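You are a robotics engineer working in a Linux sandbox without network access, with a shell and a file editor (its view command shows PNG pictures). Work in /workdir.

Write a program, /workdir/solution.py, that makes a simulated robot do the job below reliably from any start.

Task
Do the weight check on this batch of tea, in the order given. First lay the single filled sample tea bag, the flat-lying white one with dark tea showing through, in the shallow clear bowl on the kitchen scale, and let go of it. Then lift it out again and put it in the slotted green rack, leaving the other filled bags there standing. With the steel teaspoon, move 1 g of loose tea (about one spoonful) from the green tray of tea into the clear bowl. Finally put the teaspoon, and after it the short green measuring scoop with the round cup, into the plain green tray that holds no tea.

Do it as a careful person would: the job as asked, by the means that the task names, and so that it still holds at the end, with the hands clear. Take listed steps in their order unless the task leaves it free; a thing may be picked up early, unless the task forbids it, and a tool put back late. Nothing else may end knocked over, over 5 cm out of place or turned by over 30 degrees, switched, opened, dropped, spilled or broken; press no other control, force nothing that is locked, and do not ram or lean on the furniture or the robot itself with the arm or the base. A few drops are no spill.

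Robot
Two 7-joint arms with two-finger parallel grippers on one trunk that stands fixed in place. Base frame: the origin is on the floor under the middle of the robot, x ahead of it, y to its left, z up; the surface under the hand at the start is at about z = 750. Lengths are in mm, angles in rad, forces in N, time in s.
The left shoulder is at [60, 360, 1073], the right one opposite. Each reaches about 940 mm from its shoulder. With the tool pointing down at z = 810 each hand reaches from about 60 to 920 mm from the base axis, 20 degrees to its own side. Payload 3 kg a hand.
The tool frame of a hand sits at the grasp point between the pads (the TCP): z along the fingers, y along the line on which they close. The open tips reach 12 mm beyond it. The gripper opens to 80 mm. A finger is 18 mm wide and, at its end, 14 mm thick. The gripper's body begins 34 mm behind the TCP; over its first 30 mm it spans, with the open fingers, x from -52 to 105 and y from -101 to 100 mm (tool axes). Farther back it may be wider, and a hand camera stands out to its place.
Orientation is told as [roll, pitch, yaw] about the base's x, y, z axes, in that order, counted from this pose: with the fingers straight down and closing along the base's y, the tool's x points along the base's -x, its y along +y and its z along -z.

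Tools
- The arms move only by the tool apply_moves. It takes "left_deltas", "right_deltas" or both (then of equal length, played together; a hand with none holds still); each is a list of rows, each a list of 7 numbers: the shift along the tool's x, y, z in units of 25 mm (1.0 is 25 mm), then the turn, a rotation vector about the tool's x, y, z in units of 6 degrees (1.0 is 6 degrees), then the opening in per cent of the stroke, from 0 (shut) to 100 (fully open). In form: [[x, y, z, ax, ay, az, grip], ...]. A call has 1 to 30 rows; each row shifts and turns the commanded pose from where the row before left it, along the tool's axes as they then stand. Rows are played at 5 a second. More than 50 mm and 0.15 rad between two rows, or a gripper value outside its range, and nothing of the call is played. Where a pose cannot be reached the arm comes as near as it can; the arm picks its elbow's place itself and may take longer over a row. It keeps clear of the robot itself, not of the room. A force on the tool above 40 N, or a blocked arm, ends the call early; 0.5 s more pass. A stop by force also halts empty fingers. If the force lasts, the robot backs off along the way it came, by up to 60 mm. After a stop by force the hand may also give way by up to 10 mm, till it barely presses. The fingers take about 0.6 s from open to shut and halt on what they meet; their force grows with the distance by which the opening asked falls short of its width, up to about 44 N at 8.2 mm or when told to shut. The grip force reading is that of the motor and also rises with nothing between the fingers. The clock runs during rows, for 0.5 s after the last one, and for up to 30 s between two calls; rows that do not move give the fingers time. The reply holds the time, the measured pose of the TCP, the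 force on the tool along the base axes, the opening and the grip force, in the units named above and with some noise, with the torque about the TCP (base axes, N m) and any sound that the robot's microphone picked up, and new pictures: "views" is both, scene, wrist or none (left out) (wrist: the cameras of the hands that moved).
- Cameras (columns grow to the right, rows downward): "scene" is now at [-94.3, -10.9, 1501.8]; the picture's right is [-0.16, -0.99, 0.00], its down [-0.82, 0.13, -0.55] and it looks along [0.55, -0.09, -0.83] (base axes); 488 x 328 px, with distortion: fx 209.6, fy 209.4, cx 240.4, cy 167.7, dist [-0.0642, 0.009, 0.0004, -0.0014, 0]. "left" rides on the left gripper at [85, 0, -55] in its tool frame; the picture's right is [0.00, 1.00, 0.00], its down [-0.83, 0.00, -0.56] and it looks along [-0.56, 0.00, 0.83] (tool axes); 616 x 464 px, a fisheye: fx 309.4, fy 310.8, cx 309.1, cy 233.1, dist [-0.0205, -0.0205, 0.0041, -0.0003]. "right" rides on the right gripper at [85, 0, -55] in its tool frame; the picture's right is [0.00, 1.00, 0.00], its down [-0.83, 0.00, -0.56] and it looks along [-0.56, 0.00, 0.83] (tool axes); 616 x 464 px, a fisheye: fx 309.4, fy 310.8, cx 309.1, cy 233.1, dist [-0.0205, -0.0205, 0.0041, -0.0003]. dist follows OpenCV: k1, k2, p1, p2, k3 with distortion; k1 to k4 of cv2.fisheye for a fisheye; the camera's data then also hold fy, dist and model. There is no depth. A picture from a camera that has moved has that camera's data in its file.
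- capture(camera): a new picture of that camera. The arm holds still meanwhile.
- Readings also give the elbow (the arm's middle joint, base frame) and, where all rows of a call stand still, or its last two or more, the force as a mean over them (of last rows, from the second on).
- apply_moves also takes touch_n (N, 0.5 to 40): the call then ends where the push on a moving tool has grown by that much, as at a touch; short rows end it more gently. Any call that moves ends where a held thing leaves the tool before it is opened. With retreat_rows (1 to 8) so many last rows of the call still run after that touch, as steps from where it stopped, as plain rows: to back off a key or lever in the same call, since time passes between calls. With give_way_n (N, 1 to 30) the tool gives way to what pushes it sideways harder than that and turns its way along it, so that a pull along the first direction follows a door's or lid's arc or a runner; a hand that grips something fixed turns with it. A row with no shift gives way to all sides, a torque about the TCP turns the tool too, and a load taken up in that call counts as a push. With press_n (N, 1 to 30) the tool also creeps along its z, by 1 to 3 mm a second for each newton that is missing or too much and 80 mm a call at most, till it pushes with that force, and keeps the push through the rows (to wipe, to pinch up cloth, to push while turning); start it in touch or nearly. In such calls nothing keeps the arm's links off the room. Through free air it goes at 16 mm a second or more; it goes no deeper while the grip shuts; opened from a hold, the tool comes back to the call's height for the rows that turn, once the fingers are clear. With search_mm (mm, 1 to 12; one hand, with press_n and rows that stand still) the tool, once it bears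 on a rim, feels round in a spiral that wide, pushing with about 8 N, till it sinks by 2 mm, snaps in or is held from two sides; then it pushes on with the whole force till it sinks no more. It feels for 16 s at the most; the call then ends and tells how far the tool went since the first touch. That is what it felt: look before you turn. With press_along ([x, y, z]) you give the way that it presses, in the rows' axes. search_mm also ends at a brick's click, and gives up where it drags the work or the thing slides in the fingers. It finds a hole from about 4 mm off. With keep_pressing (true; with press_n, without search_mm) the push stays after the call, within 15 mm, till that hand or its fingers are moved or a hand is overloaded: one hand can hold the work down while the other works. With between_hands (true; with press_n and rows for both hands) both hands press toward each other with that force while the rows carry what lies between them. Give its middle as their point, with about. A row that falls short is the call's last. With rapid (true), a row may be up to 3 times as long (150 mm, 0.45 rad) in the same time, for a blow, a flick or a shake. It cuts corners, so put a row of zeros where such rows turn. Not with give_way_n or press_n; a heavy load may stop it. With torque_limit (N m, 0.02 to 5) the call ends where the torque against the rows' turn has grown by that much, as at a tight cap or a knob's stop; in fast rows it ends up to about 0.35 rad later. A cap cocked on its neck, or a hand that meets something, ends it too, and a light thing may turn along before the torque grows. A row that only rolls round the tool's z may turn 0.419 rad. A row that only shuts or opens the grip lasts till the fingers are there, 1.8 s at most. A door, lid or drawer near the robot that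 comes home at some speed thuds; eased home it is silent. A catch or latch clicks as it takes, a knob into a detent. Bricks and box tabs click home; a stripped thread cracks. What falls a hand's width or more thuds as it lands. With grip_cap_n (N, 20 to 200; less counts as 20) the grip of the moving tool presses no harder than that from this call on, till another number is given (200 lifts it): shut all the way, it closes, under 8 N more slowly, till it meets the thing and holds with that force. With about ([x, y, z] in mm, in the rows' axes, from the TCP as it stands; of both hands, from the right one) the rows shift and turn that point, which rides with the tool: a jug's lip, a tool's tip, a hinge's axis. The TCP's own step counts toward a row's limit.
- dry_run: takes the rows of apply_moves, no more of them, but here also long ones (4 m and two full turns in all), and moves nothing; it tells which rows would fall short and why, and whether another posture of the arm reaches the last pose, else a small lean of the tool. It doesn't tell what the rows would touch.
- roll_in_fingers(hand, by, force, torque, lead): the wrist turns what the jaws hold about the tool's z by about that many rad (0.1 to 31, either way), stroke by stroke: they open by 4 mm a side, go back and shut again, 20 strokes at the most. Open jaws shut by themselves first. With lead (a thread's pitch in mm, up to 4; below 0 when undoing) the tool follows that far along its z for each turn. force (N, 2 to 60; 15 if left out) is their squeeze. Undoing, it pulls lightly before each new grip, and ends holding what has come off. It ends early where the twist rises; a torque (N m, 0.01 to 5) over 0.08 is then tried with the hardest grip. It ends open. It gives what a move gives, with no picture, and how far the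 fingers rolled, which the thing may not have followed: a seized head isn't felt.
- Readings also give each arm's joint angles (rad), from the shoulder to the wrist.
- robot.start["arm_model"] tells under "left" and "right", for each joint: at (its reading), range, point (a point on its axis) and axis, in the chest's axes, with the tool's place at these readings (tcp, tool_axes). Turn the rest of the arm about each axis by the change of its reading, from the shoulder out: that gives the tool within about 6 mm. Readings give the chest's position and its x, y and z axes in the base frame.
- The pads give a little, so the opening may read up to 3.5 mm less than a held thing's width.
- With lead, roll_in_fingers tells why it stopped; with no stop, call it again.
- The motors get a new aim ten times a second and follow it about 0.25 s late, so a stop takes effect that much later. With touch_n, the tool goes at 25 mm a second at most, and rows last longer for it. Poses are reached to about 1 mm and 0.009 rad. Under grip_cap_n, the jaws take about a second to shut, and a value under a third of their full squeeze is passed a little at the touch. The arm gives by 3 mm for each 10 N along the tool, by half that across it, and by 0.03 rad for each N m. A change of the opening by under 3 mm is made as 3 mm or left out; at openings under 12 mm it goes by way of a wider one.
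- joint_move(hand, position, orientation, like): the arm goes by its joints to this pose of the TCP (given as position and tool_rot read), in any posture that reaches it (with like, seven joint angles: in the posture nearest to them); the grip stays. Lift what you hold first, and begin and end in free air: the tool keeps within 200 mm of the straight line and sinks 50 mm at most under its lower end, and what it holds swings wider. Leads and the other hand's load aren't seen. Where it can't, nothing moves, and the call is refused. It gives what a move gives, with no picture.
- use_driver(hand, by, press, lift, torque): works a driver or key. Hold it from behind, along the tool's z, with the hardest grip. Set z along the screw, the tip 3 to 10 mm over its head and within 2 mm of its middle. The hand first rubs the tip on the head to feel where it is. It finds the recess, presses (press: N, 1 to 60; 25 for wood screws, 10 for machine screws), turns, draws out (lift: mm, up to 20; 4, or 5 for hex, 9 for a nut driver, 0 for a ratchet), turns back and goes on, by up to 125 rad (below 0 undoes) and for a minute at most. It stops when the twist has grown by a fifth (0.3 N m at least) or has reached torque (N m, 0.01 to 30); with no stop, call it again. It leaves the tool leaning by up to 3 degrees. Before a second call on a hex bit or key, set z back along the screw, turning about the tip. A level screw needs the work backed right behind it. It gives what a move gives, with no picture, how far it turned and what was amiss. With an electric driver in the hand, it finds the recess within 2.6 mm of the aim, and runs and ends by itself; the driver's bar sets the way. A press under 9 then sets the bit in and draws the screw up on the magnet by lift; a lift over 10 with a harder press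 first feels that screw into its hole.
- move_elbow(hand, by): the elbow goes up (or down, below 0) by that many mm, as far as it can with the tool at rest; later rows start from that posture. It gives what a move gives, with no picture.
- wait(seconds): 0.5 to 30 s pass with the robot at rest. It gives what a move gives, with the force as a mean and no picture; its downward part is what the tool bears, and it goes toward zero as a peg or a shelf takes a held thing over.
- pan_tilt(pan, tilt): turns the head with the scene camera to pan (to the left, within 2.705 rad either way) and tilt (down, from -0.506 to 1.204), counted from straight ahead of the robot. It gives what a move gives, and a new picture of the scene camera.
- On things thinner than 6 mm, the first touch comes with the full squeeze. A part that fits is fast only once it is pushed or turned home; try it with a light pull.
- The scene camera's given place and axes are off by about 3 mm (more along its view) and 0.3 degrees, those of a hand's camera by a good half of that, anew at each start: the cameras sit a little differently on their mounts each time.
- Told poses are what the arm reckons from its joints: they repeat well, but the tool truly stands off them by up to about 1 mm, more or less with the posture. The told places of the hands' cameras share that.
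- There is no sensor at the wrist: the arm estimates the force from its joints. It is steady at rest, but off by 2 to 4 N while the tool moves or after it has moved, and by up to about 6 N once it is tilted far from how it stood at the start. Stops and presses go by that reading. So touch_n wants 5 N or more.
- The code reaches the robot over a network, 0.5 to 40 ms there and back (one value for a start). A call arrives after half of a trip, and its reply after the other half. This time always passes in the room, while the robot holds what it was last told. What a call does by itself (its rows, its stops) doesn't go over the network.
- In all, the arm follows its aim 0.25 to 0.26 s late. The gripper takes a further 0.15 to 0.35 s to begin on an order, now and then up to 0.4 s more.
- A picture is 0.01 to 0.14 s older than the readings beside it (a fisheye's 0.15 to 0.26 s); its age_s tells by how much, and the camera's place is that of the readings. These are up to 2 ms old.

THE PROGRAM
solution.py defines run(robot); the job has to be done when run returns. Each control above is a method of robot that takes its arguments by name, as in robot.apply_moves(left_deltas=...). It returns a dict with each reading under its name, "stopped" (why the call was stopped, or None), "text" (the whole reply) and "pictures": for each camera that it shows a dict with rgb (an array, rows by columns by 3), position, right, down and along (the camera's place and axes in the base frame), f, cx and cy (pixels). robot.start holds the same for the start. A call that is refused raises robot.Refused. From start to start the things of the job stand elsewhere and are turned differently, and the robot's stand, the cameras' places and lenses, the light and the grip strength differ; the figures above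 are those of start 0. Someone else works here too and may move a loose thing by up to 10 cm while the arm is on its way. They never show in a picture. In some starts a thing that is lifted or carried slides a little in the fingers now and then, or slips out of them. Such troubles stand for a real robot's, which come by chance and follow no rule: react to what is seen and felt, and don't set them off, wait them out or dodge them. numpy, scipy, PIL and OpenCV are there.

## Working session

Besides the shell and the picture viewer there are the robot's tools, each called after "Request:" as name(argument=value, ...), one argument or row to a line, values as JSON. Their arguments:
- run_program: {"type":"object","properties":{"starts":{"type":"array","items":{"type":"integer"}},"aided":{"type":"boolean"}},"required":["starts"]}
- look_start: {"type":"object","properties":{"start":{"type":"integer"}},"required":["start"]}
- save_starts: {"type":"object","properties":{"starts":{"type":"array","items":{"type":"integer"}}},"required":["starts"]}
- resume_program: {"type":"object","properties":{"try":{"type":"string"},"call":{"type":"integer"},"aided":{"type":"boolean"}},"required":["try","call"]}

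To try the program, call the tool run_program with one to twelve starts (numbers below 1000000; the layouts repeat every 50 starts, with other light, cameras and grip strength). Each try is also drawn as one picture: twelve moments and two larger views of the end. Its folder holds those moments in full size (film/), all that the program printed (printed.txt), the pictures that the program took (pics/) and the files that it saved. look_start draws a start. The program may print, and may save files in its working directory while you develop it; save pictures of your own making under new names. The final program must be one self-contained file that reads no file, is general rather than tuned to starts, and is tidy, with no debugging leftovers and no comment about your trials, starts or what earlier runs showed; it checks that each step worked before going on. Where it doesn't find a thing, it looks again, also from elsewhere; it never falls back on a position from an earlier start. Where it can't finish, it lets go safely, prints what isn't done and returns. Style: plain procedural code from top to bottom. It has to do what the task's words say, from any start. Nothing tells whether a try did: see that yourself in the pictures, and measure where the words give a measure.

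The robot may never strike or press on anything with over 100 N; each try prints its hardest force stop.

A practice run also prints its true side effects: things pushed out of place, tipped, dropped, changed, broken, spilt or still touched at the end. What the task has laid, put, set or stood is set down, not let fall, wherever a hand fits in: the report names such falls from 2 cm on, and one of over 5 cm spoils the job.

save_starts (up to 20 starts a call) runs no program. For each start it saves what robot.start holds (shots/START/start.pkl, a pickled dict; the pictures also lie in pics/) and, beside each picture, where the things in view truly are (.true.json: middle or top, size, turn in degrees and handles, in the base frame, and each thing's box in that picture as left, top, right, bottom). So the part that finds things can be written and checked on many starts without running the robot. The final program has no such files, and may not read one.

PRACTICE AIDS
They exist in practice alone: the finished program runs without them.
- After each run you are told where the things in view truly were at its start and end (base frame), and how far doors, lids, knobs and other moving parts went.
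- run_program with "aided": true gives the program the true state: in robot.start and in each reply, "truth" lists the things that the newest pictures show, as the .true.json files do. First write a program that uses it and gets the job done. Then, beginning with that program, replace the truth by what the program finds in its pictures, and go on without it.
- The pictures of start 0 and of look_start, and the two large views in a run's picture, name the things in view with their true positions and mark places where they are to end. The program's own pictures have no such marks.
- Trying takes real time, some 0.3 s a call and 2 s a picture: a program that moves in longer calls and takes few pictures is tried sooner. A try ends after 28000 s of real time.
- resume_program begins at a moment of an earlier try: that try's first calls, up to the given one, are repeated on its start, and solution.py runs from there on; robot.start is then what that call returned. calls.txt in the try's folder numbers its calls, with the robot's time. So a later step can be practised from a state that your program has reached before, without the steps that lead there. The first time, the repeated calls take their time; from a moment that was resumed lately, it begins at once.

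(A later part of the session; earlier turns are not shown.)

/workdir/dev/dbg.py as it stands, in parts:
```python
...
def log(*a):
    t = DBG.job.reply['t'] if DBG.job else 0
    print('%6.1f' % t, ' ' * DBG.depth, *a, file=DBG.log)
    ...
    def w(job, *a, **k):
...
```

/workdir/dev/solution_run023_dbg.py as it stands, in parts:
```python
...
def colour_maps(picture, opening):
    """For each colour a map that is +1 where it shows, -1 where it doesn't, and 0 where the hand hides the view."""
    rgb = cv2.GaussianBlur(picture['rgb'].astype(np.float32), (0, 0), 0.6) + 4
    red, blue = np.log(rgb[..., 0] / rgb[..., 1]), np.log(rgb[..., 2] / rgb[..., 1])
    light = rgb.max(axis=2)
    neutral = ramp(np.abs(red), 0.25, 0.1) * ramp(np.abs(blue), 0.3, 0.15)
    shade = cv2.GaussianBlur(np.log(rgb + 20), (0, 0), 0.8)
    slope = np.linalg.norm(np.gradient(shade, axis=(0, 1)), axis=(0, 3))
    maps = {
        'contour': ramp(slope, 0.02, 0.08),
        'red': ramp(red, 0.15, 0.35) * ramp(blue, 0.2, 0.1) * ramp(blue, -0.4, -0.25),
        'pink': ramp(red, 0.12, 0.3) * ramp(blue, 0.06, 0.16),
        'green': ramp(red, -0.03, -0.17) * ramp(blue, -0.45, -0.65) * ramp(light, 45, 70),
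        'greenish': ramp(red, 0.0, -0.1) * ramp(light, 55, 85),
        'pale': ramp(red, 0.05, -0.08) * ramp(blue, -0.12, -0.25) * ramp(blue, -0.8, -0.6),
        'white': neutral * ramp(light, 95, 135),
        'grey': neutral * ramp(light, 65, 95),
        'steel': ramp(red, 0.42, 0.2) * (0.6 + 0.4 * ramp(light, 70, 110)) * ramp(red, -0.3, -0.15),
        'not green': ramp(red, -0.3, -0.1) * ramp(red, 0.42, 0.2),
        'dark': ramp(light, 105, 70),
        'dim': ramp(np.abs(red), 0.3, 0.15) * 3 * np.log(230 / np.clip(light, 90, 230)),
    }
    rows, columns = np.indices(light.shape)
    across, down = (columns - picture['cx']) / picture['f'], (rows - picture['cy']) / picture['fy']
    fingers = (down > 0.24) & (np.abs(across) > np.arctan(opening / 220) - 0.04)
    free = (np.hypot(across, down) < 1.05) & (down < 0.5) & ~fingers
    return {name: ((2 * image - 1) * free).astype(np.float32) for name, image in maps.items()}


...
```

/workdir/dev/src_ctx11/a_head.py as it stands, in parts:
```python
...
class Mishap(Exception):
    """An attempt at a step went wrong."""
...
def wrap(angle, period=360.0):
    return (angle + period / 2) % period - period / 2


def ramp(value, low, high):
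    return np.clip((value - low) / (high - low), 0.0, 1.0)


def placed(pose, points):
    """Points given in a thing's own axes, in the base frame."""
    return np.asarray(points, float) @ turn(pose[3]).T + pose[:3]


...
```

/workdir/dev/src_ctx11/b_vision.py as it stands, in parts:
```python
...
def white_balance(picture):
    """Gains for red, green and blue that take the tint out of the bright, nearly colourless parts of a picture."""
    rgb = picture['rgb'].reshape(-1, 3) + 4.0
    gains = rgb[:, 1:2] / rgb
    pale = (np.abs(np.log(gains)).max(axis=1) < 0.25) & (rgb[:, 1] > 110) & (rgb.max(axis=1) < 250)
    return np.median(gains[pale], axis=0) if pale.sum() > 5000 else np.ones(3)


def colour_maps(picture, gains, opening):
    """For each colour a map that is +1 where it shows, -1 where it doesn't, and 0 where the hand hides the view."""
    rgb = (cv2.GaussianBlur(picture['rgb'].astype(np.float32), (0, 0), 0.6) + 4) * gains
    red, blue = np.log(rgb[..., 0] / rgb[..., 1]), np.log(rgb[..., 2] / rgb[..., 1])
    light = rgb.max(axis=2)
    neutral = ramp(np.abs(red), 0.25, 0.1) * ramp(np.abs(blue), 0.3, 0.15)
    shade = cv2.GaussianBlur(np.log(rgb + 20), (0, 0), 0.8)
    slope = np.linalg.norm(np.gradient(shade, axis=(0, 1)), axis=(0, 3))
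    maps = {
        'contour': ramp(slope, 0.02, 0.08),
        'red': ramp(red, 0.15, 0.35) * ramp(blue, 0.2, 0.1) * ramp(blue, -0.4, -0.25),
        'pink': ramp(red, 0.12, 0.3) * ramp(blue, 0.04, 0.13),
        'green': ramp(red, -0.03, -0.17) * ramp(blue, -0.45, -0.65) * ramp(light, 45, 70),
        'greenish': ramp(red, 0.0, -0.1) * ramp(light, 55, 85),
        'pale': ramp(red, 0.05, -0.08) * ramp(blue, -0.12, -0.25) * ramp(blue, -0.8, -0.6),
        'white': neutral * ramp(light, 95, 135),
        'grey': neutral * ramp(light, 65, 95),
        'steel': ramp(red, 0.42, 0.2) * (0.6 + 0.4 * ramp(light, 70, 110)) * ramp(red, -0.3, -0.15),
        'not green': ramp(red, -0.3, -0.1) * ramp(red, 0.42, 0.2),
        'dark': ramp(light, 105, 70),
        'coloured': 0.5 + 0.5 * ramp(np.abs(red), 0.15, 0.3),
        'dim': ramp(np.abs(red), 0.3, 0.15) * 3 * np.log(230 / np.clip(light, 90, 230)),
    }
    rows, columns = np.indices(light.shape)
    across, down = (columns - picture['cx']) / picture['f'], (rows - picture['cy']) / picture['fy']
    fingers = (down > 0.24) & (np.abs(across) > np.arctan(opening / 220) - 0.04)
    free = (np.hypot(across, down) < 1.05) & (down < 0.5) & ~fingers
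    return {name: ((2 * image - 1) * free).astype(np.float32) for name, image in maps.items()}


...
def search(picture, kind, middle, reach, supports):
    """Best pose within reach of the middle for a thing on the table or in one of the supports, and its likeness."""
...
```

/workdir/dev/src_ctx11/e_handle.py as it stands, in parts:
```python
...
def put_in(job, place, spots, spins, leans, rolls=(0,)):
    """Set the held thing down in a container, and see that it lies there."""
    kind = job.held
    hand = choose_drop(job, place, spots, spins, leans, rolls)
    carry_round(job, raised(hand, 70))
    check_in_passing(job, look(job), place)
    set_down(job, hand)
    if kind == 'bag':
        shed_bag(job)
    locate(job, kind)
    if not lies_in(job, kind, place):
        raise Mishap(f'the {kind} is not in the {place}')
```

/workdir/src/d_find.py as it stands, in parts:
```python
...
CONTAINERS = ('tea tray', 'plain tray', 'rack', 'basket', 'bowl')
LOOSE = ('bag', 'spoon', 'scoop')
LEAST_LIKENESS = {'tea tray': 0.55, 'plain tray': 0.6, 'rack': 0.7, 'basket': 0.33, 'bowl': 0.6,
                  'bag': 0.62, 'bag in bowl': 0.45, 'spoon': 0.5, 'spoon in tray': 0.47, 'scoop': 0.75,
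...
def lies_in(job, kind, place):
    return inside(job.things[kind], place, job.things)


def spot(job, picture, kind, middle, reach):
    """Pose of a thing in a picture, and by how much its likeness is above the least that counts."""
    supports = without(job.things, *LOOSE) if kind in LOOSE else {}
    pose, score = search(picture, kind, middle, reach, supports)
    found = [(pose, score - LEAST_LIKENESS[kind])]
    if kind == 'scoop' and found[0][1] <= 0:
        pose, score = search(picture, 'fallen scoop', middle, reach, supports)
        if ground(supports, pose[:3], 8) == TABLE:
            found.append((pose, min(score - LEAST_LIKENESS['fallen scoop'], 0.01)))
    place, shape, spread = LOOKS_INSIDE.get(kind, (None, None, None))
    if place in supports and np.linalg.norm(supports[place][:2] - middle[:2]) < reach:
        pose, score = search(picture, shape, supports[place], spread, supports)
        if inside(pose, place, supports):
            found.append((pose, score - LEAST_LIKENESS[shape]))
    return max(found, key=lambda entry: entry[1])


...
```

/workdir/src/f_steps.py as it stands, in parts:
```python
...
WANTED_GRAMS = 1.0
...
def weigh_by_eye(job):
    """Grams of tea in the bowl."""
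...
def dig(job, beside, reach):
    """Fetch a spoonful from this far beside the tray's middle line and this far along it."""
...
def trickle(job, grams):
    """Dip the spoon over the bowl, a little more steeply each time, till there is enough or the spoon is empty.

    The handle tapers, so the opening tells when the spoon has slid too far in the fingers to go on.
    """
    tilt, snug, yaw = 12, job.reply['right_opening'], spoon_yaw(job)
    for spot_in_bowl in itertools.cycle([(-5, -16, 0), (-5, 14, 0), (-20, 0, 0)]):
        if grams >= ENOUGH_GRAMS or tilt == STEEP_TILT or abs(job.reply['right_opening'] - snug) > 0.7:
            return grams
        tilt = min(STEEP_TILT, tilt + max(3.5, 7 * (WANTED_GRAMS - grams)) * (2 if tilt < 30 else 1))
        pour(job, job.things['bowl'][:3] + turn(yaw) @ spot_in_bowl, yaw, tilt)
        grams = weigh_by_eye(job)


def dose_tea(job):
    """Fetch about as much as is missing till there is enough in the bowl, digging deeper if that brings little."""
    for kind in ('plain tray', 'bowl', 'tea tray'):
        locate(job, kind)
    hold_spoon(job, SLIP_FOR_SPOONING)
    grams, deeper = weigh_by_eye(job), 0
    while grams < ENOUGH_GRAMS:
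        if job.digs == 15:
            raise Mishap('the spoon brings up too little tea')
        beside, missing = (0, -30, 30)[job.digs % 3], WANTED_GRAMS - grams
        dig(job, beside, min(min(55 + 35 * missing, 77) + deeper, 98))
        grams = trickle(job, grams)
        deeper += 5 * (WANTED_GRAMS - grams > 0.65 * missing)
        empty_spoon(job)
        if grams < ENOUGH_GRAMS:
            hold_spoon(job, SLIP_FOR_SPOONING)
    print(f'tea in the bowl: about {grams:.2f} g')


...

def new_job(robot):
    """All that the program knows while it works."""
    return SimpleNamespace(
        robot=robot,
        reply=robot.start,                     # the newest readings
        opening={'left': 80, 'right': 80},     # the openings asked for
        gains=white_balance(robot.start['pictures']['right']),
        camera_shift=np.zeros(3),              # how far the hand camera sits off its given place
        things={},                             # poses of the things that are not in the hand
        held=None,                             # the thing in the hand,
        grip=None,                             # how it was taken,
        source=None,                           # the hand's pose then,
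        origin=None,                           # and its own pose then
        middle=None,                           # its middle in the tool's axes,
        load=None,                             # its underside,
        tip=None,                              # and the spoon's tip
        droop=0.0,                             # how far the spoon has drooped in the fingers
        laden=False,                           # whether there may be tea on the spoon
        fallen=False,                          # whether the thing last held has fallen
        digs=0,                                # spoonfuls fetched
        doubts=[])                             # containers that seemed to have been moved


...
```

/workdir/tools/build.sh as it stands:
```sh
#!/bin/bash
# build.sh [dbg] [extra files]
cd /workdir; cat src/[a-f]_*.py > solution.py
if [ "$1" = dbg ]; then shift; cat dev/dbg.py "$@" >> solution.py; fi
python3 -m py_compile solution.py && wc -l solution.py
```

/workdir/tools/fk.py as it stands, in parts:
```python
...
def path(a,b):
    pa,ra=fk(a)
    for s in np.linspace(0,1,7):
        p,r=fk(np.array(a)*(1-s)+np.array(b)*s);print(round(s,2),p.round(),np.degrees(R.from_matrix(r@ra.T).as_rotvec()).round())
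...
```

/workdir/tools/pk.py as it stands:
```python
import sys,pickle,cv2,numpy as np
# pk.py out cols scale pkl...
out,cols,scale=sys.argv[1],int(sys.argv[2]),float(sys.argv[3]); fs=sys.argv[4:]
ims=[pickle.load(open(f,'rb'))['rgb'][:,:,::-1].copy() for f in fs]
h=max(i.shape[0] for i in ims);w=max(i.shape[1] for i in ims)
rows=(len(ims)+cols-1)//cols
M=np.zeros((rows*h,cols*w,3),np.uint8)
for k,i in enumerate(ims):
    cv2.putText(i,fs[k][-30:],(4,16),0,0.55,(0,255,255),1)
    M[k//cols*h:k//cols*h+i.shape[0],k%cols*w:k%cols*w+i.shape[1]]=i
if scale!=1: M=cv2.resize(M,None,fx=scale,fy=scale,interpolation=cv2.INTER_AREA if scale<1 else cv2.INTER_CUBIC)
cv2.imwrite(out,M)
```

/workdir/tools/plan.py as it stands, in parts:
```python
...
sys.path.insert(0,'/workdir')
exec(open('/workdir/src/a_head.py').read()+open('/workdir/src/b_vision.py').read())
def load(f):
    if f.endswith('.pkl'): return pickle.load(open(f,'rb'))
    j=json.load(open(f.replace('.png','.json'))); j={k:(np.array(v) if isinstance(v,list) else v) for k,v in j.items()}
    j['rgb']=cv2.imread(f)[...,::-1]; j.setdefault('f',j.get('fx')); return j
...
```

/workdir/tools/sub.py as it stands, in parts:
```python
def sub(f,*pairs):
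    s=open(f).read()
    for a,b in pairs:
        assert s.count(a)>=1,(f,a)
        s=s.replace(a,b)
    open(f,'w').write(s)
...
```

```bash
cd /workdir; grep -v "weigh_by\|pour\|choose" runs/078_start375/log.txt | cut -c1-190 | head -40
```

```text
  14.6   survey (tea tray plain tray rack basket bowl bag spoon scoop) -> None {'tea tray': [745.0, -80.0, 750.0, 2.0], 'plain tray': [737.0, 85.0, 750.0, 3.0], 'rack': [582.0, 312.0, 750.0,
  56.7   calibrate_camera -> None shift [1.9 1.5 0.3] bowl err [-1.5  0.8]
  56.7  persist take_stock -> True 
  61.6   spot pic bowl [ 677.5 -263.2  750.     0. ] 130 -> ([ 676.9 -263.4  750.     0. ] 0.31) p8 err [-2.1  0.6  0. ] tilt 0
  65.3   spot pic bag [ 536.7  116.4  750.  -180. ] 130 -> ([ 537.3  118.2  750.  -180.4] 0.40) p9 err [-2.7  1.2 -0.4] tilt 93
  70.7     spot pic bag [ 537.3  118.2  750.  -180.4] 120 -> ([ 537.1  118.6  750.  -182.1] 0.35) p10 err [-2.9  1.6 -2.1] tilt 93
  70.7    approach bag .. -> grip([30.  8. 17.] spin 210 lean -10 roll 0) hand [507.4 110.1 822.4  30.   -9.8   0. ] open 42.0 f 0 elbow [ 251. -200. 1285.]
  81.6   pick_up bag .. -> None hand [506.9 111.2 826.3  28.8 -10.   -0.2] open 1.8 f 18 elbow [ 247. -199. 1287.]
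  93.7   set_down [ 655.  -241.4  806.   -30.   -10.     0. ] -> None hand [ 654.4 -241.9  850.8  -29.9   -9.9    0. ] open 31.8 f 0 elbow [ 263. -292. 1319.]
  96.3   spot pic bag [ 676.8 -263.4  785.   120.1] 130 -> ([ 680.1 -273.3  785.   -47.8] 0.39) p12 err [-35.9  36.7  42.2] tilt None
  99.3   spot pic bag [ 676.8 -263.4  785.   120.1] 130 -> ([ 681.  -274.6  785.   -45.5] 0.39) p13 err [-35.   35.4  44.5] tilt None
  99.3  persist lay_bag_in_bowl -> True 
 104.9   spot pic rack [581.6 311.6 750.   -0.2] 130 -> ([581.1 315.4 750.    0.2] 0.18) p14 err [-6.9  0.4  0.2] tilt 0
 110.2   spot pic bowl [ 676.9 -263.4  750.     0. ] 130 -> ([ 677.  -263.3  750.     0. ] 0.16) p15 err [-2.   0.7  0. ] tilt 0
 111.8   spot pic bag [ 681.  -274.6  785.   -45.5] 130 -> ([ 680.7 -274.4  785.   -44.9] 0.39) p16 err [-35.3  35.6  45.1] tilt None
 122.8     spot pic bag [ 680.7 -274.4  785.   -44.9] 120 -> ([ 677.  -280.2  785.   -48.3] 0.30) p17 err [-39.   29.8  41.7] tilt None
 122.8    approach bag .. -> grip([ 0.  0. 17.] spin -90 lean -15 roll 0) hand [ 680.5 -274.   857.1  225.2  -14.8   -0.1] open 41.1 f 0 elbow [ 313. -358. 1279.]
 133.0   pick_up bag .. -> None hand [ 679.2 -278.1  861.9  223.6  -15.     0.4] open 2.1 f 19 elbow [ 311. -360. 1282.]
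 152.5   set_down [581.5 258.4 797.1   0.2 -14.    0. ] -> None hand [581.5 258.2 841.    0.2 -14.2   0. ] open 32.1 f 0 elbow [ 225.  -88. 1146.]
 154.3   spot pic bag [580.9 258.5 776.   90.2] 130 -> ([578.4 304.4 776.  -89.6] 0.36) p19 err [-2.6  0.4  0.4] tilt None
 165.5   spot pic bag [580.9 258.5 776.   90.2] 130 -> ([579.3 304.4 776.  -89.1] 0.35) p20 err [-1.7  0.4  0.9] tilt None
 167.7   spot pic bag [579.3 304.4 776.  -89.1] 130 -> ([581.8 303.1 776.  -90.8] 0.33) p21 err [ 0.8 -0.9 -0.8] tilt None
 167.7  persist put_bag_in_rack -> True 
 171.3   spot pic plain tray [737.2  85.1 750.    3.4] 130 -> ([738.9  88.8 750.    3.5] 0.18) p22 err [-2.1  2.8  0.5] tilt 0
 176.4   spot pic bowl [ 677.  -263.3  750.     0. ] 130 -> ([ 669.8 -255.8  750.     0. ] 0.37) p23 err [-2.2  1.2  0. ] tilt 0
 178.9   spot pic tea tray [744.7 -80.4 750.    1.7] 130 -> ([751.1 -79.3 750.    1.4] 0.30) p24 err [-0.9  0.7 -0.6] tilt 0
 182.4   spot pic spoon [486.6 -45.3 750.  119.9] 130 -> ([488.7 -43.2 750.  119.2] 0.36) p25 err [-1.3  0.8  0.2] tilt 0
 185.3   roll_of_spoon -> -6 tilt 0
 190.3     spot pic spoon [488.7 -43.2 750.  119.2] 120 -> ([489.3 -43.3 750.  119.3] 0.03) p27 err [-0.7  0.7  0.3] tilt 0
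 190.3    approach spoon .. -> grip([11.  0. 14.] spin 0 lean 0 roll 0) hand [482.8 -33.5 818.3 119.1  -0.1  -0.1] open 20.1 f 0 elbow [ 232. -256. 1331.]
 196.4    move [array([483.6, -33.7, 756. , 119.2,   0. ,   0. ])] -> stopped in row 13 (right hand): the force on the tool changed by as mu hand [484.8 -34.2 762.4 119.4   0.2   0.3] F [0.9
 201.2   pick_up spoon .. -> None hand [503.9 -33.9 823.3 119.5   0.2   0.4] open 4.2 f 32 elbow [ 238. -255. 1326.]
 210.0    set_down [523.1 -39.7 764.4   0.    0.2   0.3] -> None hand [522.3 -39.7 808.4  -0.2   0.1   0.3] open 18.3 f 0 elbow [ 220. -206. 1312.]
 210.0   park_spoon -> None 
 211.9   spot pic spoon [512.1 -39.4 750.   -0.2] 130 -> ([511.5 -40.9 750.   -1.3] 0.29) p28 err [-0.5  0.1 -0.3] tilt 0
 217.2   roll_of_spoon -> 0 tilt 0
 222.2     spot pic spoon [511.5 -40.9 750.   -1.3] 120 -> ([511.9 -40.2 750.   -0.7] 0.15) p30 err [-0.1  0.8  0.3] tilt 0
 222.2    approach spoon .. -> grip([-15.   0.  16.] spin 180 lean 20 roll 0) hand [495.8 -40.5 821.9 178.8  19.7   0.3] open 26.1 f 0 elbow [ 216. -239. 1333.]
 228.1    move [array([496.7, -40.3, 758. , 179. ,  20. ,   0. ])] -> stopped in row 13 (right hand): the force on the tool changed by as mu hand [497.  -40.1 764.4 179.2  20.1   0. ] F [1.0
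 232.9   pick_up spoon .. -> None hand [496.7 -40.8 825.3 179.1  20.    0. ] open 6.0 f 32 elbow [ 213. -239. 1335.]
```

```bash
cd /workdir; grep  "pick_up\|!!\|measure_sp\|set_down\|turn_spoon\|drag\|stopped" runs/078_start364/log.txt | cut -c1-170 | head -70
```

```text
  83.8   pick_up bag .. -> None hand [458.7 118.6 826.4  28.8  -9.9   0.2] open 2.0 f 22 elbow [ 228. -197. 1301.]
  96.8   set_down [ 612.4 -238.6  806.   -30.   -10.     0. ] -> None hand [ 611.8 -238.6  850.5  -29.8  -10.1    0. ] open 31.9 f 0 elbow [ 240. -292. 1337.]
 130.5   pick_up bag .. -> None hand [ 620.8 -252.6  862.6   38.     0.1    0.4] open 2.0 f 22 elbow [ 253. -332. 1335.]
 145.5   set_down [533.7 278.6 798.1  -0.  -10.    0. ] -> None hand [533.7 278.5 842.9   0.3  -9.9  -0.1] open 31.9 f 0 elbow [ 246. -107. 1162.]
 179.0    move [array([441.6,  -6.5, 756. , -37. ,   0. ,   0. ])] -> stopped in row 12 (right hand): the force on the tool changed by as mu hand [442.3  -6.2 762.9 -37.1
 183.9   pick_up spoon .. -> None hand [456.4  -6.6 824.3 -37.   -0.2   0.1] open 4.2 f 43 elbow [ 204. -229. 1335.]
 197.4    set_down [478.7 -41.4 765.2 180.   -0.2   0.1] -> None hand [479.3 -41.6 809.5 180.   -0.2  -0.1] open 18.2 f 0 elbow [ 281. -326. 1311.]
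 222.3    move [array([452.3, -41.5, 758. , 179.9,  20. ,   0. ])] -> stopped in row 14 (right hand): the force on the tool changed by as mu hand [452.2 -41.9 765.1 179.7
 227.1   pick_up spoon .. -> None hand [452.2 -41.9 826.1 180.2  19.8  -0.2] open 5.9 f 43 elbow [ 226. -284. 1344.]
 228.6   measure_spoon -> [0.1 0.7 2.6] p30 truetilt 3 mytilt 0.5 open 5.9
 337.1   measure_spoon -> [-2.8  9.9 -7. ] p40 truetilt 8 mytilt 9.5 open 5.6
 481.3   measure_spoon -> [-12.4  28.4  -3.2] p53 truetilt 14 mytilt 18.9 open 5.0
 484.8     move [array([464.4, -39.8, 767.2, 180. ,  34.9,  -0.2])] -> stopped in row 6 (right hand): the force on the tool changed by as muc hand [463.9 -40.1 770.8 180.
 487.5    set_down [464.4 -39.8 767.2 180.   34.9  -0.2] -> None hand [464.7 -40.  815.2 179.8  34.9  -0.5] open 17.9 f 0 elbow [ 223. -257. 1337.]
 512.4    move [array([454.1, -39.8, 758. , 179.8,  20. ,   0. ])] -> stopped in row 14 (right hand): the force on the tool changed by as mu hand [454.6 -40.7 765.2 180. 
 517.0    move [array([454.7, -40.6, 775.1, 180. ,  20. ,   0. ]), array([454.7, -40.6, 786.1, 180. ,  20. ,   0. ]), array([454.7, -40.6, 806.1, 180. ,  20. ,   0. ]), a
 517.0   pick_up spoon .. !! Mishap('stopped in row 6 (right hand): the held thing left the tool; the commanded pose is now the measured one')
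 560.9    move [array([442.8, -41.8, 758. , 180.3,  20. ,   0. ])] -> stopped in row 12 (right hand): the force on the tool changed by as mu hand [441.9 -40.9 765.1 180.7
 565.8   pick_up spoon .. -> None hand [449.6 -41.8 826.  180.7  19.6   0.1] open 5.9 f 43 elbow [ 182. -230. 1347.]
 567.3   measure_spoon -> [0.  0.9 4.5] p63 truetilt 5 mytilt 0.6 open 5.9
 715.9   measure_spoon -> [-1.   8.7 -5.7] p76 truetilt 6 mytilt 8.2 open 5.6
 729.4   set_down [711.7  61.5 786.3 183.   14.7   0. ] -> None hand [711.3  60.8 830.6 183.3  14.4   0. ] open 17.4 f 0 elbow [ 342. -243. 1189.]
 757.5   pick_up scoop .. -> None hand [ 464.5 -211.3  837.8   -4.     0.     0.1] open 49.8 f 17 elbow [ 180. -317. 1374.]
 768.2    move [array([615.4,  82.5, 781. ,  57.2,   0. ,   0. ])] -> stopped in row 6 (right hand): the force on the tool changed by as muc hand [616.   82.7 781.8  57.2
 771.1   set_down [615.4  82.5 781.   57.2   0.    0. ] -> None hand [615.6  81.8 826.4  57.2  -0.1  -0.1] open 58.8 f 0 elbow [ 303. -210. 1231.]
```

```bash
cd /workdir; python3 tools/pk.py view/w.png 3 0.75 runs/078_start375/p01[0-3]_*.pkl runs/078_start375/p01[89]_*.pkl
```

```text
(no output)
```

View /workdir/view/w.png

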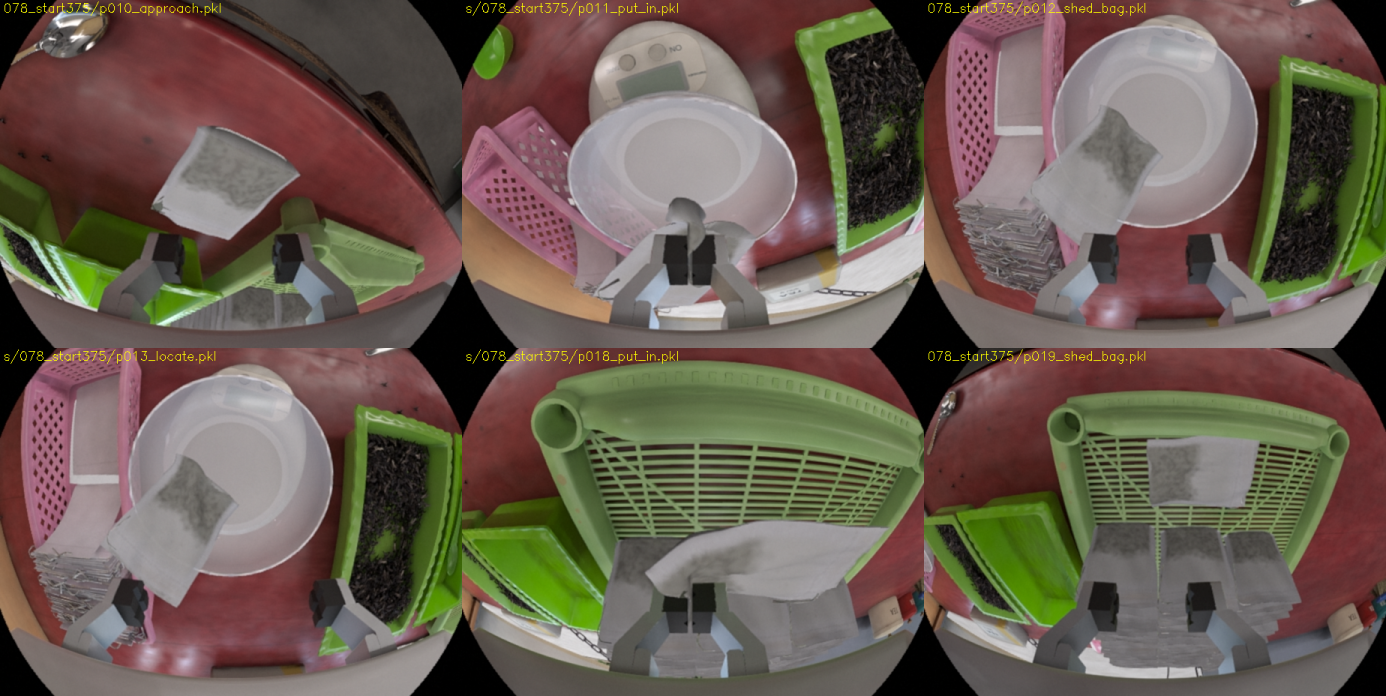

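```bash
cd /workdir; cat > tools/bib.py <<'E'
import pickle,glob,numpy as np,re,sys
np.set_printoptions(precision=0,suppress=True,linewidth=200)
out=[]
for f in sorted(glob.glob('runs/0[2-9]*/p0[0-3]*_locate.pkl')):
    p=pickle.load(open(f,'rb'))
    th=p.get('things',{})
    if 'bag' not in th or 'bowl' not in th or not p.get('truth'): continue
    if np.hypot(*(th['bag']-th['bowl'])[:2])>45: continue
    t={x['name']:x for x in p['truth']}
    if 'sample tea bag' not in t or 'weighing bowl' not in t: continue
    d=np.array(t['sample tea bag']['centre'])-t['weighing bowl']['centre']
    out.append((np.hypot(*d[:2]),f,d))
pickle.dump(out,open('dev/bib.pkl','wb'))
runs={}
for r,f,d in out: runs.setdefault(f.split('/')[1],(r,f,d))
R=sorted(runs.values(),key=lambda e:-e[0]); print(len(R),np.percentile([r[0] for r in R],[10,50,75,90,95]))
for r in R[:14]: print('%.0f'%r[0],r[1],r[2])
E
python3 tools/bib.py
```

```text
149 [ 1.  3.  5. 11. 88.]
406 runs/025_start60/p008_locate.pkl [-139.  381.  -44.]
406 runs/038_start109/p012_locate.pkl [-139.  381.  -44.]
353 runs/075_start74/p013_locate.pkl [-215.  280.  -44.]
332 runs/037_start12/p003_locate.pkl [-164.  289.  -43.]
145 runs/025_start64/p013_locate.pkl [-144.  -20.    4.]
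134 runs/027_start58/p018_locate.pkl [-108.   79.   -7.]
111 runs/025_start66/p013_locate.pkl [-111.   10.  -12.]
108 runs/025_start67/p013_locate.pkl [-105.   24.  -12.]
59 runs/078_start375/p013_locate.pkl [ 37. -46.  15.]
40 runs/025_start58/p013_locate.pkl [-40.   0.   6.]
35 runs/035_start12/p012_locate.pkl [34. -7. 98.]
21 runs/038_start101/p013_locate.pkl [19. 10. -4.]
18 runs/044_start202/p013_locate.pkl [-12. -14.  -4.]
16 runs/052_start252/p013_locate.pkl [-16.  -3.  -4.]
```

```bash
cd /workdir; python3 - <<'E'
import glob,re,numpy as np
n=0;m2=0
for f in sorted(glob.glob('runs/0[3-9]*/log.txt')):
    for l in open(f):
        m=re.search(r'spot pic bag \[(.*?)\] \d+ -> \(\[(.*?)\] (\S+)\) p(\d+)(?: err \[(.*?)\])?',l)
        if not m: continue
        a=np.array(m.group(1).split(),float); b=np.array(m.group(2).split(),float); s=float(m.group(3))
        if len(a)<4 or s<=0: continue
        d=abs((b[3]-a[3]+180)%360-180)
        n+=1; m2+=b[2]==785
        if d>60: print(f.split('/')[1],'p'+m.group(4),a,b,s,m.group(5))
print(n,m2)
E
```

```text
030_start58 p3 [515.9 -47.8 750.    1.5] [ 532.8  -43.7  750.  -158.2] 0.27   0.8  -0.7 -68.2
038_start109 p9 [ 728.9 -297.4  785.    15.8] [ 653.  -352.9  785.  -100.8] 0.26  113.  -419.9   79.2
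038_start109 p10 [ 653.  -352.9  785.  -100.8] [ 718.5 -337.1  785.   -25.7] 0.16  178.5 -404.1  154.3
038_start109 p11 [ 718.5 -337.1  785.   -25.7] [ 652.1 -344.9  785.  -117.6] 0.12  112.1 -411.9   62.4
038_start109 p19 [ 725.  -298.4  785.    16.4] [ 652.3 -350.7  785.  -115.9] 0.11  112.3 -417.7   64.1
038_start109 p20 [ 652.3 -350.7  785.  -115.9] [ 730.9 -307.2  785.   -28.8] 0.12  190.9 -374.2  151.2
038_start109 p21 [ 730.9 -307.2  785.   -28.8] [ 656.  -350.7  785.  -109.3] 0.22  116.  -417.7   70.7
038_start109 p22 [ 656.  -350.7  785.  -109.3] [ 707.1 -347.3  785.   -34.8] 0.25  167.1 -414.3  145.2
078_start375 p12 [ 676.8 -263.4  785.   120.1] [ 680.1 -273.3  785.   -47.8] 0.39 -35.9  36.7  42.2
078_start375 p13 [ 676.8 -263.4  785.   120.1] [ 681.  -274.6  785.   -45.5] 0.39 -35.   35.4  44.5
078_start375 p19 [580.9 258.5 776.   90.2] [578.4 304.4 776.  -89.6] 0.36 -2.6  0.4  0.4
078_start375 p20 [580.9 258.5 776.   90.2] [579.3 304.4 776.  -89.1] 0.35 -1.7  0.4  0.9
898 459
```

```bash
cd /workdir; python3 - <<'E'
import sys; sys.path.insert(0,'tools')
from sub import *
sub('src/b_vision.py',
('''def colour_maps(picture, gains, opening):''','''def exposure(picture):
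    """By what factor a picture is too bright or too dark, going by the red table top."""
    red, green, blue = picture['rgb'].reshape(-1, 3).T + 1.0
    level = np.median(green[(red > 1.4 * green) & (red > 25) & (np.abs(blue / green - 1) < 0.25)])
    return level / np.clip(level, 45, 75)


def colour_maps(picture, gains, opening):'''),
("""    rgb = (cv2.GaussianBlur(picture['rgb'].astype(np.float32), (0, 0), 0.6) + 4) * gains
""","""    rgb = cv2.GaussianBlur(picture['rgb'].astype(np.float32), (0, 0), 0.6) + 4
    # What is burnt out stays as bright as it is, and yellow there is really green.
    burnt = ramp(rgb, 244, 256)
    rgb = rgb * (gains + burnt * np.maximum(1 - gains, 0))
    rgb[..., 0] *= 1 - 0.2 * burnt[..., 1] * (1 - burnt[..., 2])
"""))
sub('src/f_steps.py',("""def new_job(robot):
    \"\"\"All that the program knows while it works.\"\"\"
""","""def new_job(robot):
    \"\"\"All that the program knows while it works.\"\"\"
    picture = robot.start['pictures']['right']
"""),("gains=white_balance(robot.start['pictures']['right']),","gains=white_balance(picture) / exposure(picture),"))
sub('src/d_find.py',("""        pose, score = search(picture, shape, supports[place], spread, supports)
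""","""        pose, score = search(picture, shape, supports[place], spread, supports)
        if kind == 'bag' and len(middle) > 3 and abs(wrap(pose[3] - middle[3])) > 120:
            # Only the tea in the bag shows against the bowl, so which end is which goes by how the bag was laid.
            pose = np.array([*placed(pose, [50, 0, 0]), wrap(pose[3] + 180)])
"""))
sub('src/e_handle.py',("""    if not lies_in(job, kind, place):
        raise Mishap(f'the {kind} is not in the {place}')""","""    if job.fallen or not lies_in(job, kind, place):
        raise Mishap(f'the {kind} has not stayed where it was put in the {place}')"""))
sub('src/f_steps.py',
('''"""Fetch about as much as is missing till there is enough in the bowl, digging deeper if that brings little."""''',
'''"""Fetch about as much as is missing till there is enough in the bowl: from three lanes, deeper with each round."""'''),
("    grams, deeper = weigh_by_eye(job), 0\n","    grams = weigh_by_eye(job)\n"),
("""        beside, missing = (0, -30, 30)[job.digs % 3], WANTED_GRAMS - grams
        dig(job, beside, min(min(55 + 35 * missing, 77) + deeper, 98))
        grams = trickle(job, grams)
        deeper += 5 * (WANTED_GRAMS - grams > 0.65 * missing)
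""","""        beside, farthest = ((0, 77), (-30, 73), (30, 73))[job.digs % 3]
        dig(job, beside, min(55 + 35 * (WANTED_GRAMS - grams), farthest) + 6 * (job.digs // 3))
        grams = trickle(job, grams)
"""))
E
cat > tools/ov.py <<'E'
import sys,glob,pickle
exec(''.join(open(f).read() for f in sorted(glob.glob('/workdir/src/[a-f]_*.py'))))
np.set_printoptions(precision=2,suppress=True,linewidth=200)
job=SimpleNamespace(things={})
s=pickle.load(open('shots/353/start.pkl','rb'))['pictures']['right']; g=white_balance(s)/exposure(s); print(g)
P=[pickle.load(open(f,'rb')) for f in sorted(glob.glob('/workdir/runs/078_start353/p0*.pkl'))[:5]]
for p in P: p['maps']=colour_maps(p,g,80)
for k in CONTAINERS+LOOSE:
    r=[spot(job,p,k,p['position']+[40,0,0],260) for p in P]; b=max(r,key=lambda e:e[1]); print(k,b[0].round(),' '.join('%.2f'%x[1] for x in r))
cv2.imwrite('view/w.png',np.vstack([np.hstack([cv2.resize((P[i]['maps'][c]*127+128).astype(np.uint8),None,fx=.55,fy=.55) for c in cs]) for i,cs in ((0,('pink','greenish','white','steel')),(2,('green','greenish','dark','pale')),(4,('pale','greenish','grey','red')))]))
E
python3 tools/ov.py
```

```text
[0.7  0.71 0.72]
tea tray [ 698. -131.  750.    2.] -0.23 0.09 0.24 -0.00 -0.25
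plain tray [690.  35. 750.   4.] -0.43 -0.17 0.19 -0.12 -0.06
rack [538. 259. 750.  -0.] -0.47 -0.21 -0.16 -0.16 0.14
basket [ 655. -470.  750.   -0.] -0.04 -0.06 -0.16 -0.14 -0.14
bowl [ 628. -317.  750.    0.] 0.11 0.23 -0.13 -0.14 -0.26
bag [ 490.   65.  750. -179.] -0.16 -0.06 -0.17 0.25 0.29
spoon [431. -71. 750. 101.] 0.08 0.00 -0.03 0.39 0.20
scoop [ 460. -336.  750.   92.] 0.23 -0.01 -0.05 -0.08 -0.24
```

View /workdir/view/w.png

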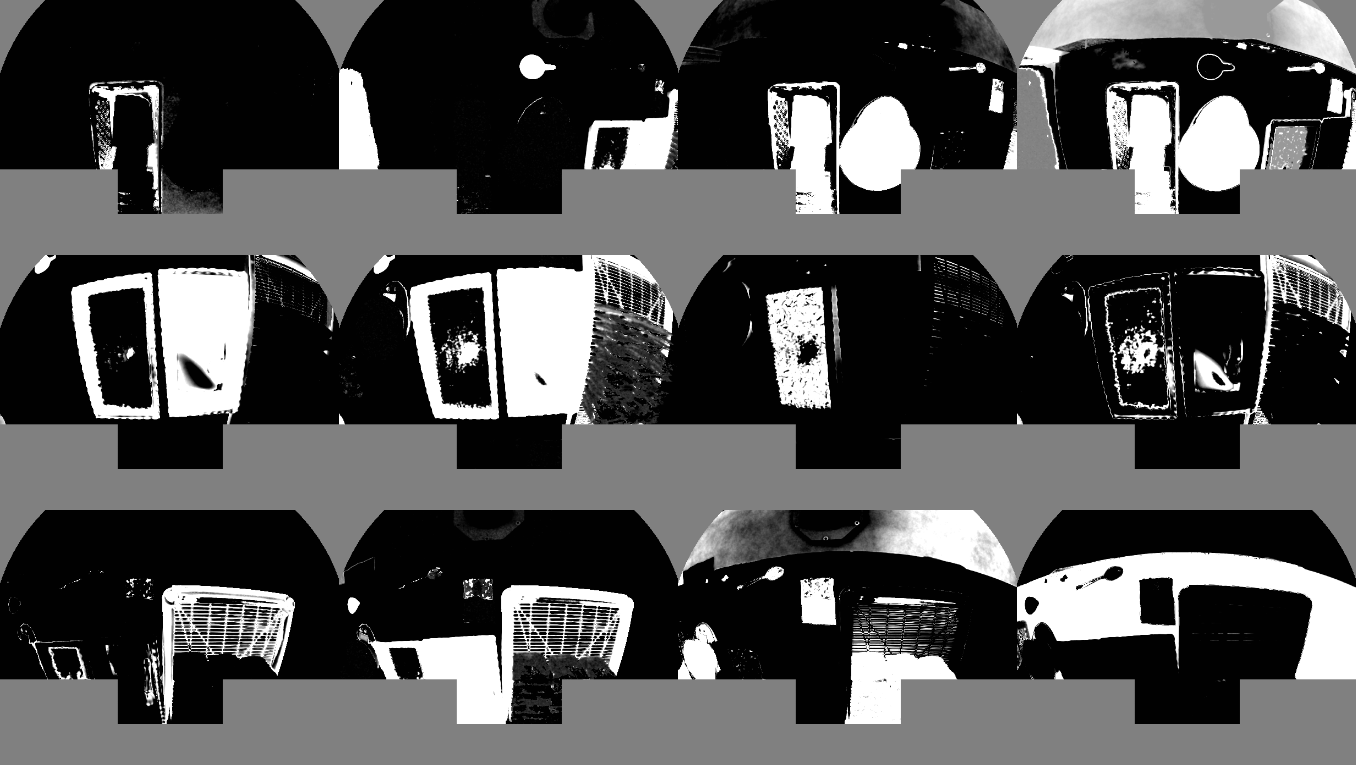

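```bash
cd /workdir; sed -i "s/'basket': 0.33/'basket': 0.25/" src/d_find.py; tools/build.sh dbg
```

```text
1370 solution.py
```

Request:
run_program(
  starts=[353,375,67,404],
  aided=true,
)

```text
start 353: the program ran to its end; ended at 432 s after 262 calls; force stops 0; side effects: none; picture: runs/080_start353/film.png
truly, at the start (base frame, mm): sample tea bag middle [490.0, 67.0, 757.0], turned -90.0 degrees; weighing bowl middle [629.0, -314.0, 801.0], turned -90.0 degrees; slotted rack middle [701.0, 265.0, 781.0], turned -90.0 degrees; teaspoon middle [432.0, -69.0, 757.0], turned 101.0 degrees; tea tray middle [702.0, -130.0, 780.0], turned -89.0 degrees; bright green tray middle [691.0, 36.0, 780.0], turned -87.0 degrees; measuring scoop middle [460.0, -320.0, 763.0], turned 92.0 degrees; filled tea bag middle [603.0, 173.0, 825.0], turned -89.0 degrees; filled tea bag middle [623.0, 173.0, 825.0], turned -90.0 degrees; filled tea bag middle [640.0, 173.0, 824.0], turned -89.0 degrees; filled tea bag middle [610.0, 249.0, 825.0], turned -89.0 degrees; filled tea bag middle [627.0, 249.0, 826.0], turned -91.0 degrees; tare button middle [539.0, -301.0, 772.0], slid to -0.0 (shut 0.0, open 2.0); filled tea bag middle [657.0, 172.0, 826.0], turned -90.0 degrees; power button middle [545.0, -281.0, 772.0], slid to -0.0 (shut 0.0, open 2.0); kitchen scale middle [606.0, -308.0, 766.0], turned -105.0 degrees
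truly, at the end (base frame, mm): sample tea bag middle [543.0, 215.0, 782.0]; weighing bowl middle [629.0, -314.0, 801.0], turned -90.0 degrees; slotted rack middle [701.0, 265.0, 781.0], turned -90.0 degrees; teaspoon middle [721.0, 12.0, 761.0], turned 3.0 degrees; tea tray middle [702.0, -130.0, 780.0], turned -89.0 degrees; bright green tray middle [691.0, 36.0, 780.0], turned -87.0 degrees; measuring scoop middle [605.0, 36.0, 767.0], turned 165.0 degrees; tare button middle [539.0, -301.0, 772.0], slid to -0.0 (shut 0.0, open 2.0); power button middle [545.0, -281.0, 772.0], slid to -0.0 (shut 0.0, open 2.0); kitchen scale middle [606.0, -308.0, 766.0], turned -105.0 degrees; empty tea bag middle [576.0, -452.0, 756.0]; empty tea bag middle [577.0, -457.0, 758.0]; empty tea bag middle [587.0, -466.0, 757.0]; empty tea bag middle [666.0, -466.0, 797.0]; pink basket middle [647.0, -463.0, 786.0], turned -91.0 degrees; bag bundle middle [695.0, -464.0, 798.0], turned -91.0 degrees
truly, parts that move: tare button slides from 0 (shut) to 2 (open) mm: -0 at the start, -0 to -0 on the way, -0 at the end; power button slides from 0 (shut) to 2 (open) mm: -0 at the start, -0 to -0 on the way, -0 at the end
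tea in the bowl: about 1.08 g
done

start 375: the program ran to its end; ended at 660 s after 401 calls; force stops 0; side effects: none; picture: runs/080_start375/film.png
truly, at the start (base frame, mm): sample tea bag middle [540.0, 117.0, 757.0], turned -90.0 degrees; weighing bowl middle [679.0, -264.0, 801.0], turned -90.0 degrees; slotted rack middle [751.0, 315.0, 781.0], turned -90.0 degrees; teaspoon middle [490.0, -44.0, 757.0], turned 119.0 degrees; tea tray middle [752.0, -80.0, 780.0], turned -88.0 degrees; bright green tray middle [741.0, 86.0, 780.0], turned -87.0 degrees; measuring scoop middle [481.0, -337.0, 763.0], turned 166.0 degrees; filled tea bag middle [653.0, 223.0, 825.0], turned -89.0 degrees; filled tea bag middle [673.0, 224.0, 825.0], turned -90.0 degrees; filled tea bag middle [690.0, 223.0, 824.0], turned -89.0 degrees; tare button middle [589.0, -251.0, 772.0], slid to -0.0 (shut 0.0, open 2.0); filled tea bag middle [707.0, 222.0, 826.0], turned -90.0 degrees; filled tea bag middle [728.0, 223.0, 825.0], turned -91.0 degrees; power button middle [595.0, -231.0, 772.0], slid to -0.0 (shut 0.0, open 2.0); filled tea bag middle [660.0, 300.0, 825.0], turned -89.0 degrees; filled tea bag middle [677.0, 299.0, 826.0], turned -91.0 degrees
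truly, at the end (base frame, mm): sample tea bag middle [581.0, 263.0, 781.0]; weighing bowl middle [679.0, -264.0, 801.0], turned -90.0 degrees; slotted rack middle [751.0, 315.0, 781.0], turned -90.0 degrees; teaspoon middle [739.0, 61.0, 761.0], turned 3.0 degrees; tea tray middle [752.0, -80.0, 780.0], turned -88.0 degrees; bright green tray middle [741.0, 86.0, 780.0], turned -87.0 degrees; measuring scoop middle [665.0, 87.0, 767.0], turned 29.0 degrees; tare button middle [589.0, -251.0, 772.0], slid to -0.0 (shut 0.0, open 2.0); power button middle [595.0, -231.0, 772.0], slid to -0.0 (shut 0.0, open 2.0); kitchen scale middle [656.0, -258.0, 766.0], turned -105.0 degrees; empty tea bag middle [626.0, -402.0, 756.0]; empty tea bag middle [627.0, -406.0, 758.0]; empty tea bag middle [637.0, -416.0, 757.0]; pink basket middle [697.0, -412.0, 786.0], turned -91.0 degrees; empty tea bag middle [716.0, -415.0, 797.0]; bag bundle middle [745.0, -414.0, 798.0], turned -91.0 degrees
truly, parts that move: tare button slides from 0 (shut) to 2 (open) mm: -0 at the start, -0 to -0 on the way, -0 at the end; power button slides from 0 (shut) to 2 (open) mm: -0 at the start, -0 to -0 on the way, -0 at the end
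tea in the bowl: about 0.91 g
done

start 67: the program ran to its end; ended at 496 s after 288 calls; force stops 0; side effects: none; picture: runs/080_start67/film.png
truly, at the start (base frame, mm): sample tea bag middle [540.0, 117.0, 757.0], turned -90.0 degrees; weighing bowl middle [679.0, -264.0, 801.0], turned -90.0 degrees; slotted rack middle [751.0, 315.0, 781.0], turned -90.0 degrees; teaspoon middle [505.0, -158.0, 757.0], turned 86.0 degrees; tea tray middle [752.0, -80.0, 780.0], turned -88.0 degrees; bright green tray middle [741.0, 86.0, 780.0], turned -87.0 degrees; measuring scoop middle [478.0, -450.0, 763.0], turned -51.0 degrees; tare button middle [589.0, -251.0, 772.0], slid to -0.0 (shut 0.0, open 2.0); power button middle [595.0, -231.0, 772.0], slid to -0.0 (shut 0.0, open 2.0); filled tea bag middle [653.0, 223.0, 825.0], turned -89.0 degrees; filled tea bag middle [673.0, 224.0, 825.0], turned -90.0 degrees; filled tea bag middle [690.0, 223.0, 824.0], turned -89.0 degrees; filled tea bag middle [707.0, 222.0, 826.0], turned -90.0 degrees; empty tea bag middle [627.0, -406.0, 758.0]; empty tea bag middle [626.0, -402.0, 756.0]; filled tea bag middle [728.0, 223.0, 825.0], turned -91.0 degrees
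truly, at the end (base frame, mm): sample tea bag middle [590.0, 254.0, 781.0]; weighing bowl middle [679.0, -264.0, 801.0], turned -90.0 degrees; slotted rack middle [751.0, 315.0, 781.0], turned -90.0 degrees; teaspoon middle [748.0, 60.0, 761.0], turned 2.0 degrees; tea tray middle [752.0, -80.0, 780.0], turned -88.0 degrees; bright green tray middle [741.0, 86.0, 780.0], turned -87.0 degrees; measuring scoop middle [676.0, 91.0, 767.0], turned 21.0 degrees; tare button middle [589.0, -251.0, 772.0], slid to -0.0 (shut 0.0, open 2.0); power button middle [595.0, -231.0, 772.0], slid to -0.0 (shut 0.0, open 2.0); kitchen scale middle [656.0, -258.0, 766.0], turned -105.0 degrees; empty tea bag middle [626.0, -402.0, 756.0]; empty tea bag middle [627.0, -406.0, 758.0]; empty tea bag middle [637.0, -416.0, 757.0]; pink basket middle [697.0, -412.0, 786.0], turned -91.0 degrees; empty tea bag middle [716.0, -415.0, 797.0]; bag bundle middle [745.0, -414.0, 798.0], turned -91.0 degrees
truly, parts that move: tare button slides from 0 (shut) to 2 (open) mm: -0 at the start, -0 to -0 on the way, -0 at the end; power button slides from 0 (shut) to 2 (open) mm: -0 at the start, -0 to -0 on the way, -0 at the end
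tea in the bowl: about 1.04 g
done

start 404: the program ran to its end; ended at 351 s after 223 calls; force stops 0; side effects: none; picture: runs/080_start404/film.png
truly, at the start (base frame, mm): sample tea bag middle [540.0, 17.0, 757.0], turned -90.0 degrees; weighing bowl middle [679.0, -364.0, 801.0], turned -90.0 degrees; slotted rack middle [751.0, 215.0, 781.0], turned -90.0 degrees; teaspoon middle [505.0, -115.0, 757.0], turned 3.0 degrees; tea tray middle [752.0, -180.0, 780.0], turned -89.0 degrees; bright green tray middle [741.0, -14.0, 780.0], turned -87.0 degrees; measuring scoop middle [479.0, -360.0, 763.0], turned 37.0 degrees; kitchen scale middle [656.0, -358.0, 766.0], turned -105.0 degrees; empty tea bag middle [627.0, -507.0, 758.0]; empty tea bag middle [637.0, -516.0, 757.0]
truly, at the end (base frame, mm): sample tea bag middle [596.0, 165.0, 782.0]; weighing bowl middle [679.0, -365.0, 801.0], turned -90.0 degrees; slotted rack middle [751.0, 215.0, 781.0], turned -90.0 degrees; teaspoon middle [770.0, -37.0, 761.0], turned 3.0 degrees; tea tray middle [752.0, -180.0, 780.0], turned -89.0 degrees; bright green tray middle [741.0, -14.0, 780.0], turned -87.0 degrees; measuring scoop middle [678.0, -13.0, 767.0], turned 21.0 degrees; power button middle [595.0, -331.0, 772.0], slid to -0.0 (shut 0.0, open 2.0); tare button middle [589.0, -351.0, 772.0], slid to -0.0 (shut 0.0, open 2.0); kitchen scale middle [656.0, -358.0, 766.0], turned -105.0 degrees; empty tea bag middle [627.0, -507.0, 758.0]; empty tea bag middle [637.0, -516.0, 757.0]; pink basket middle [697.0, -513.0, 786.0], turned -91.0 degrees; empty tea bag middle [716.0, -516.0, 797.0]; bag bundle middle [745.0, -514.0, 798.0], turned -91.0 degrees; filled tea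 bag middle [667.0, 274.0, 826.0], turned -89.0 degrees
truly, parts that move: tare button slides from 0 (shut) to 2 (open) mm: -0 at the start, -0 to -0 on the way, -0 at the end; power button slides from 0 (shut) to 2 (open) mm: -0 at the start, -0 to -0 on the way, -0 at the end
tea in the bowl: about 0.95 g
done
```

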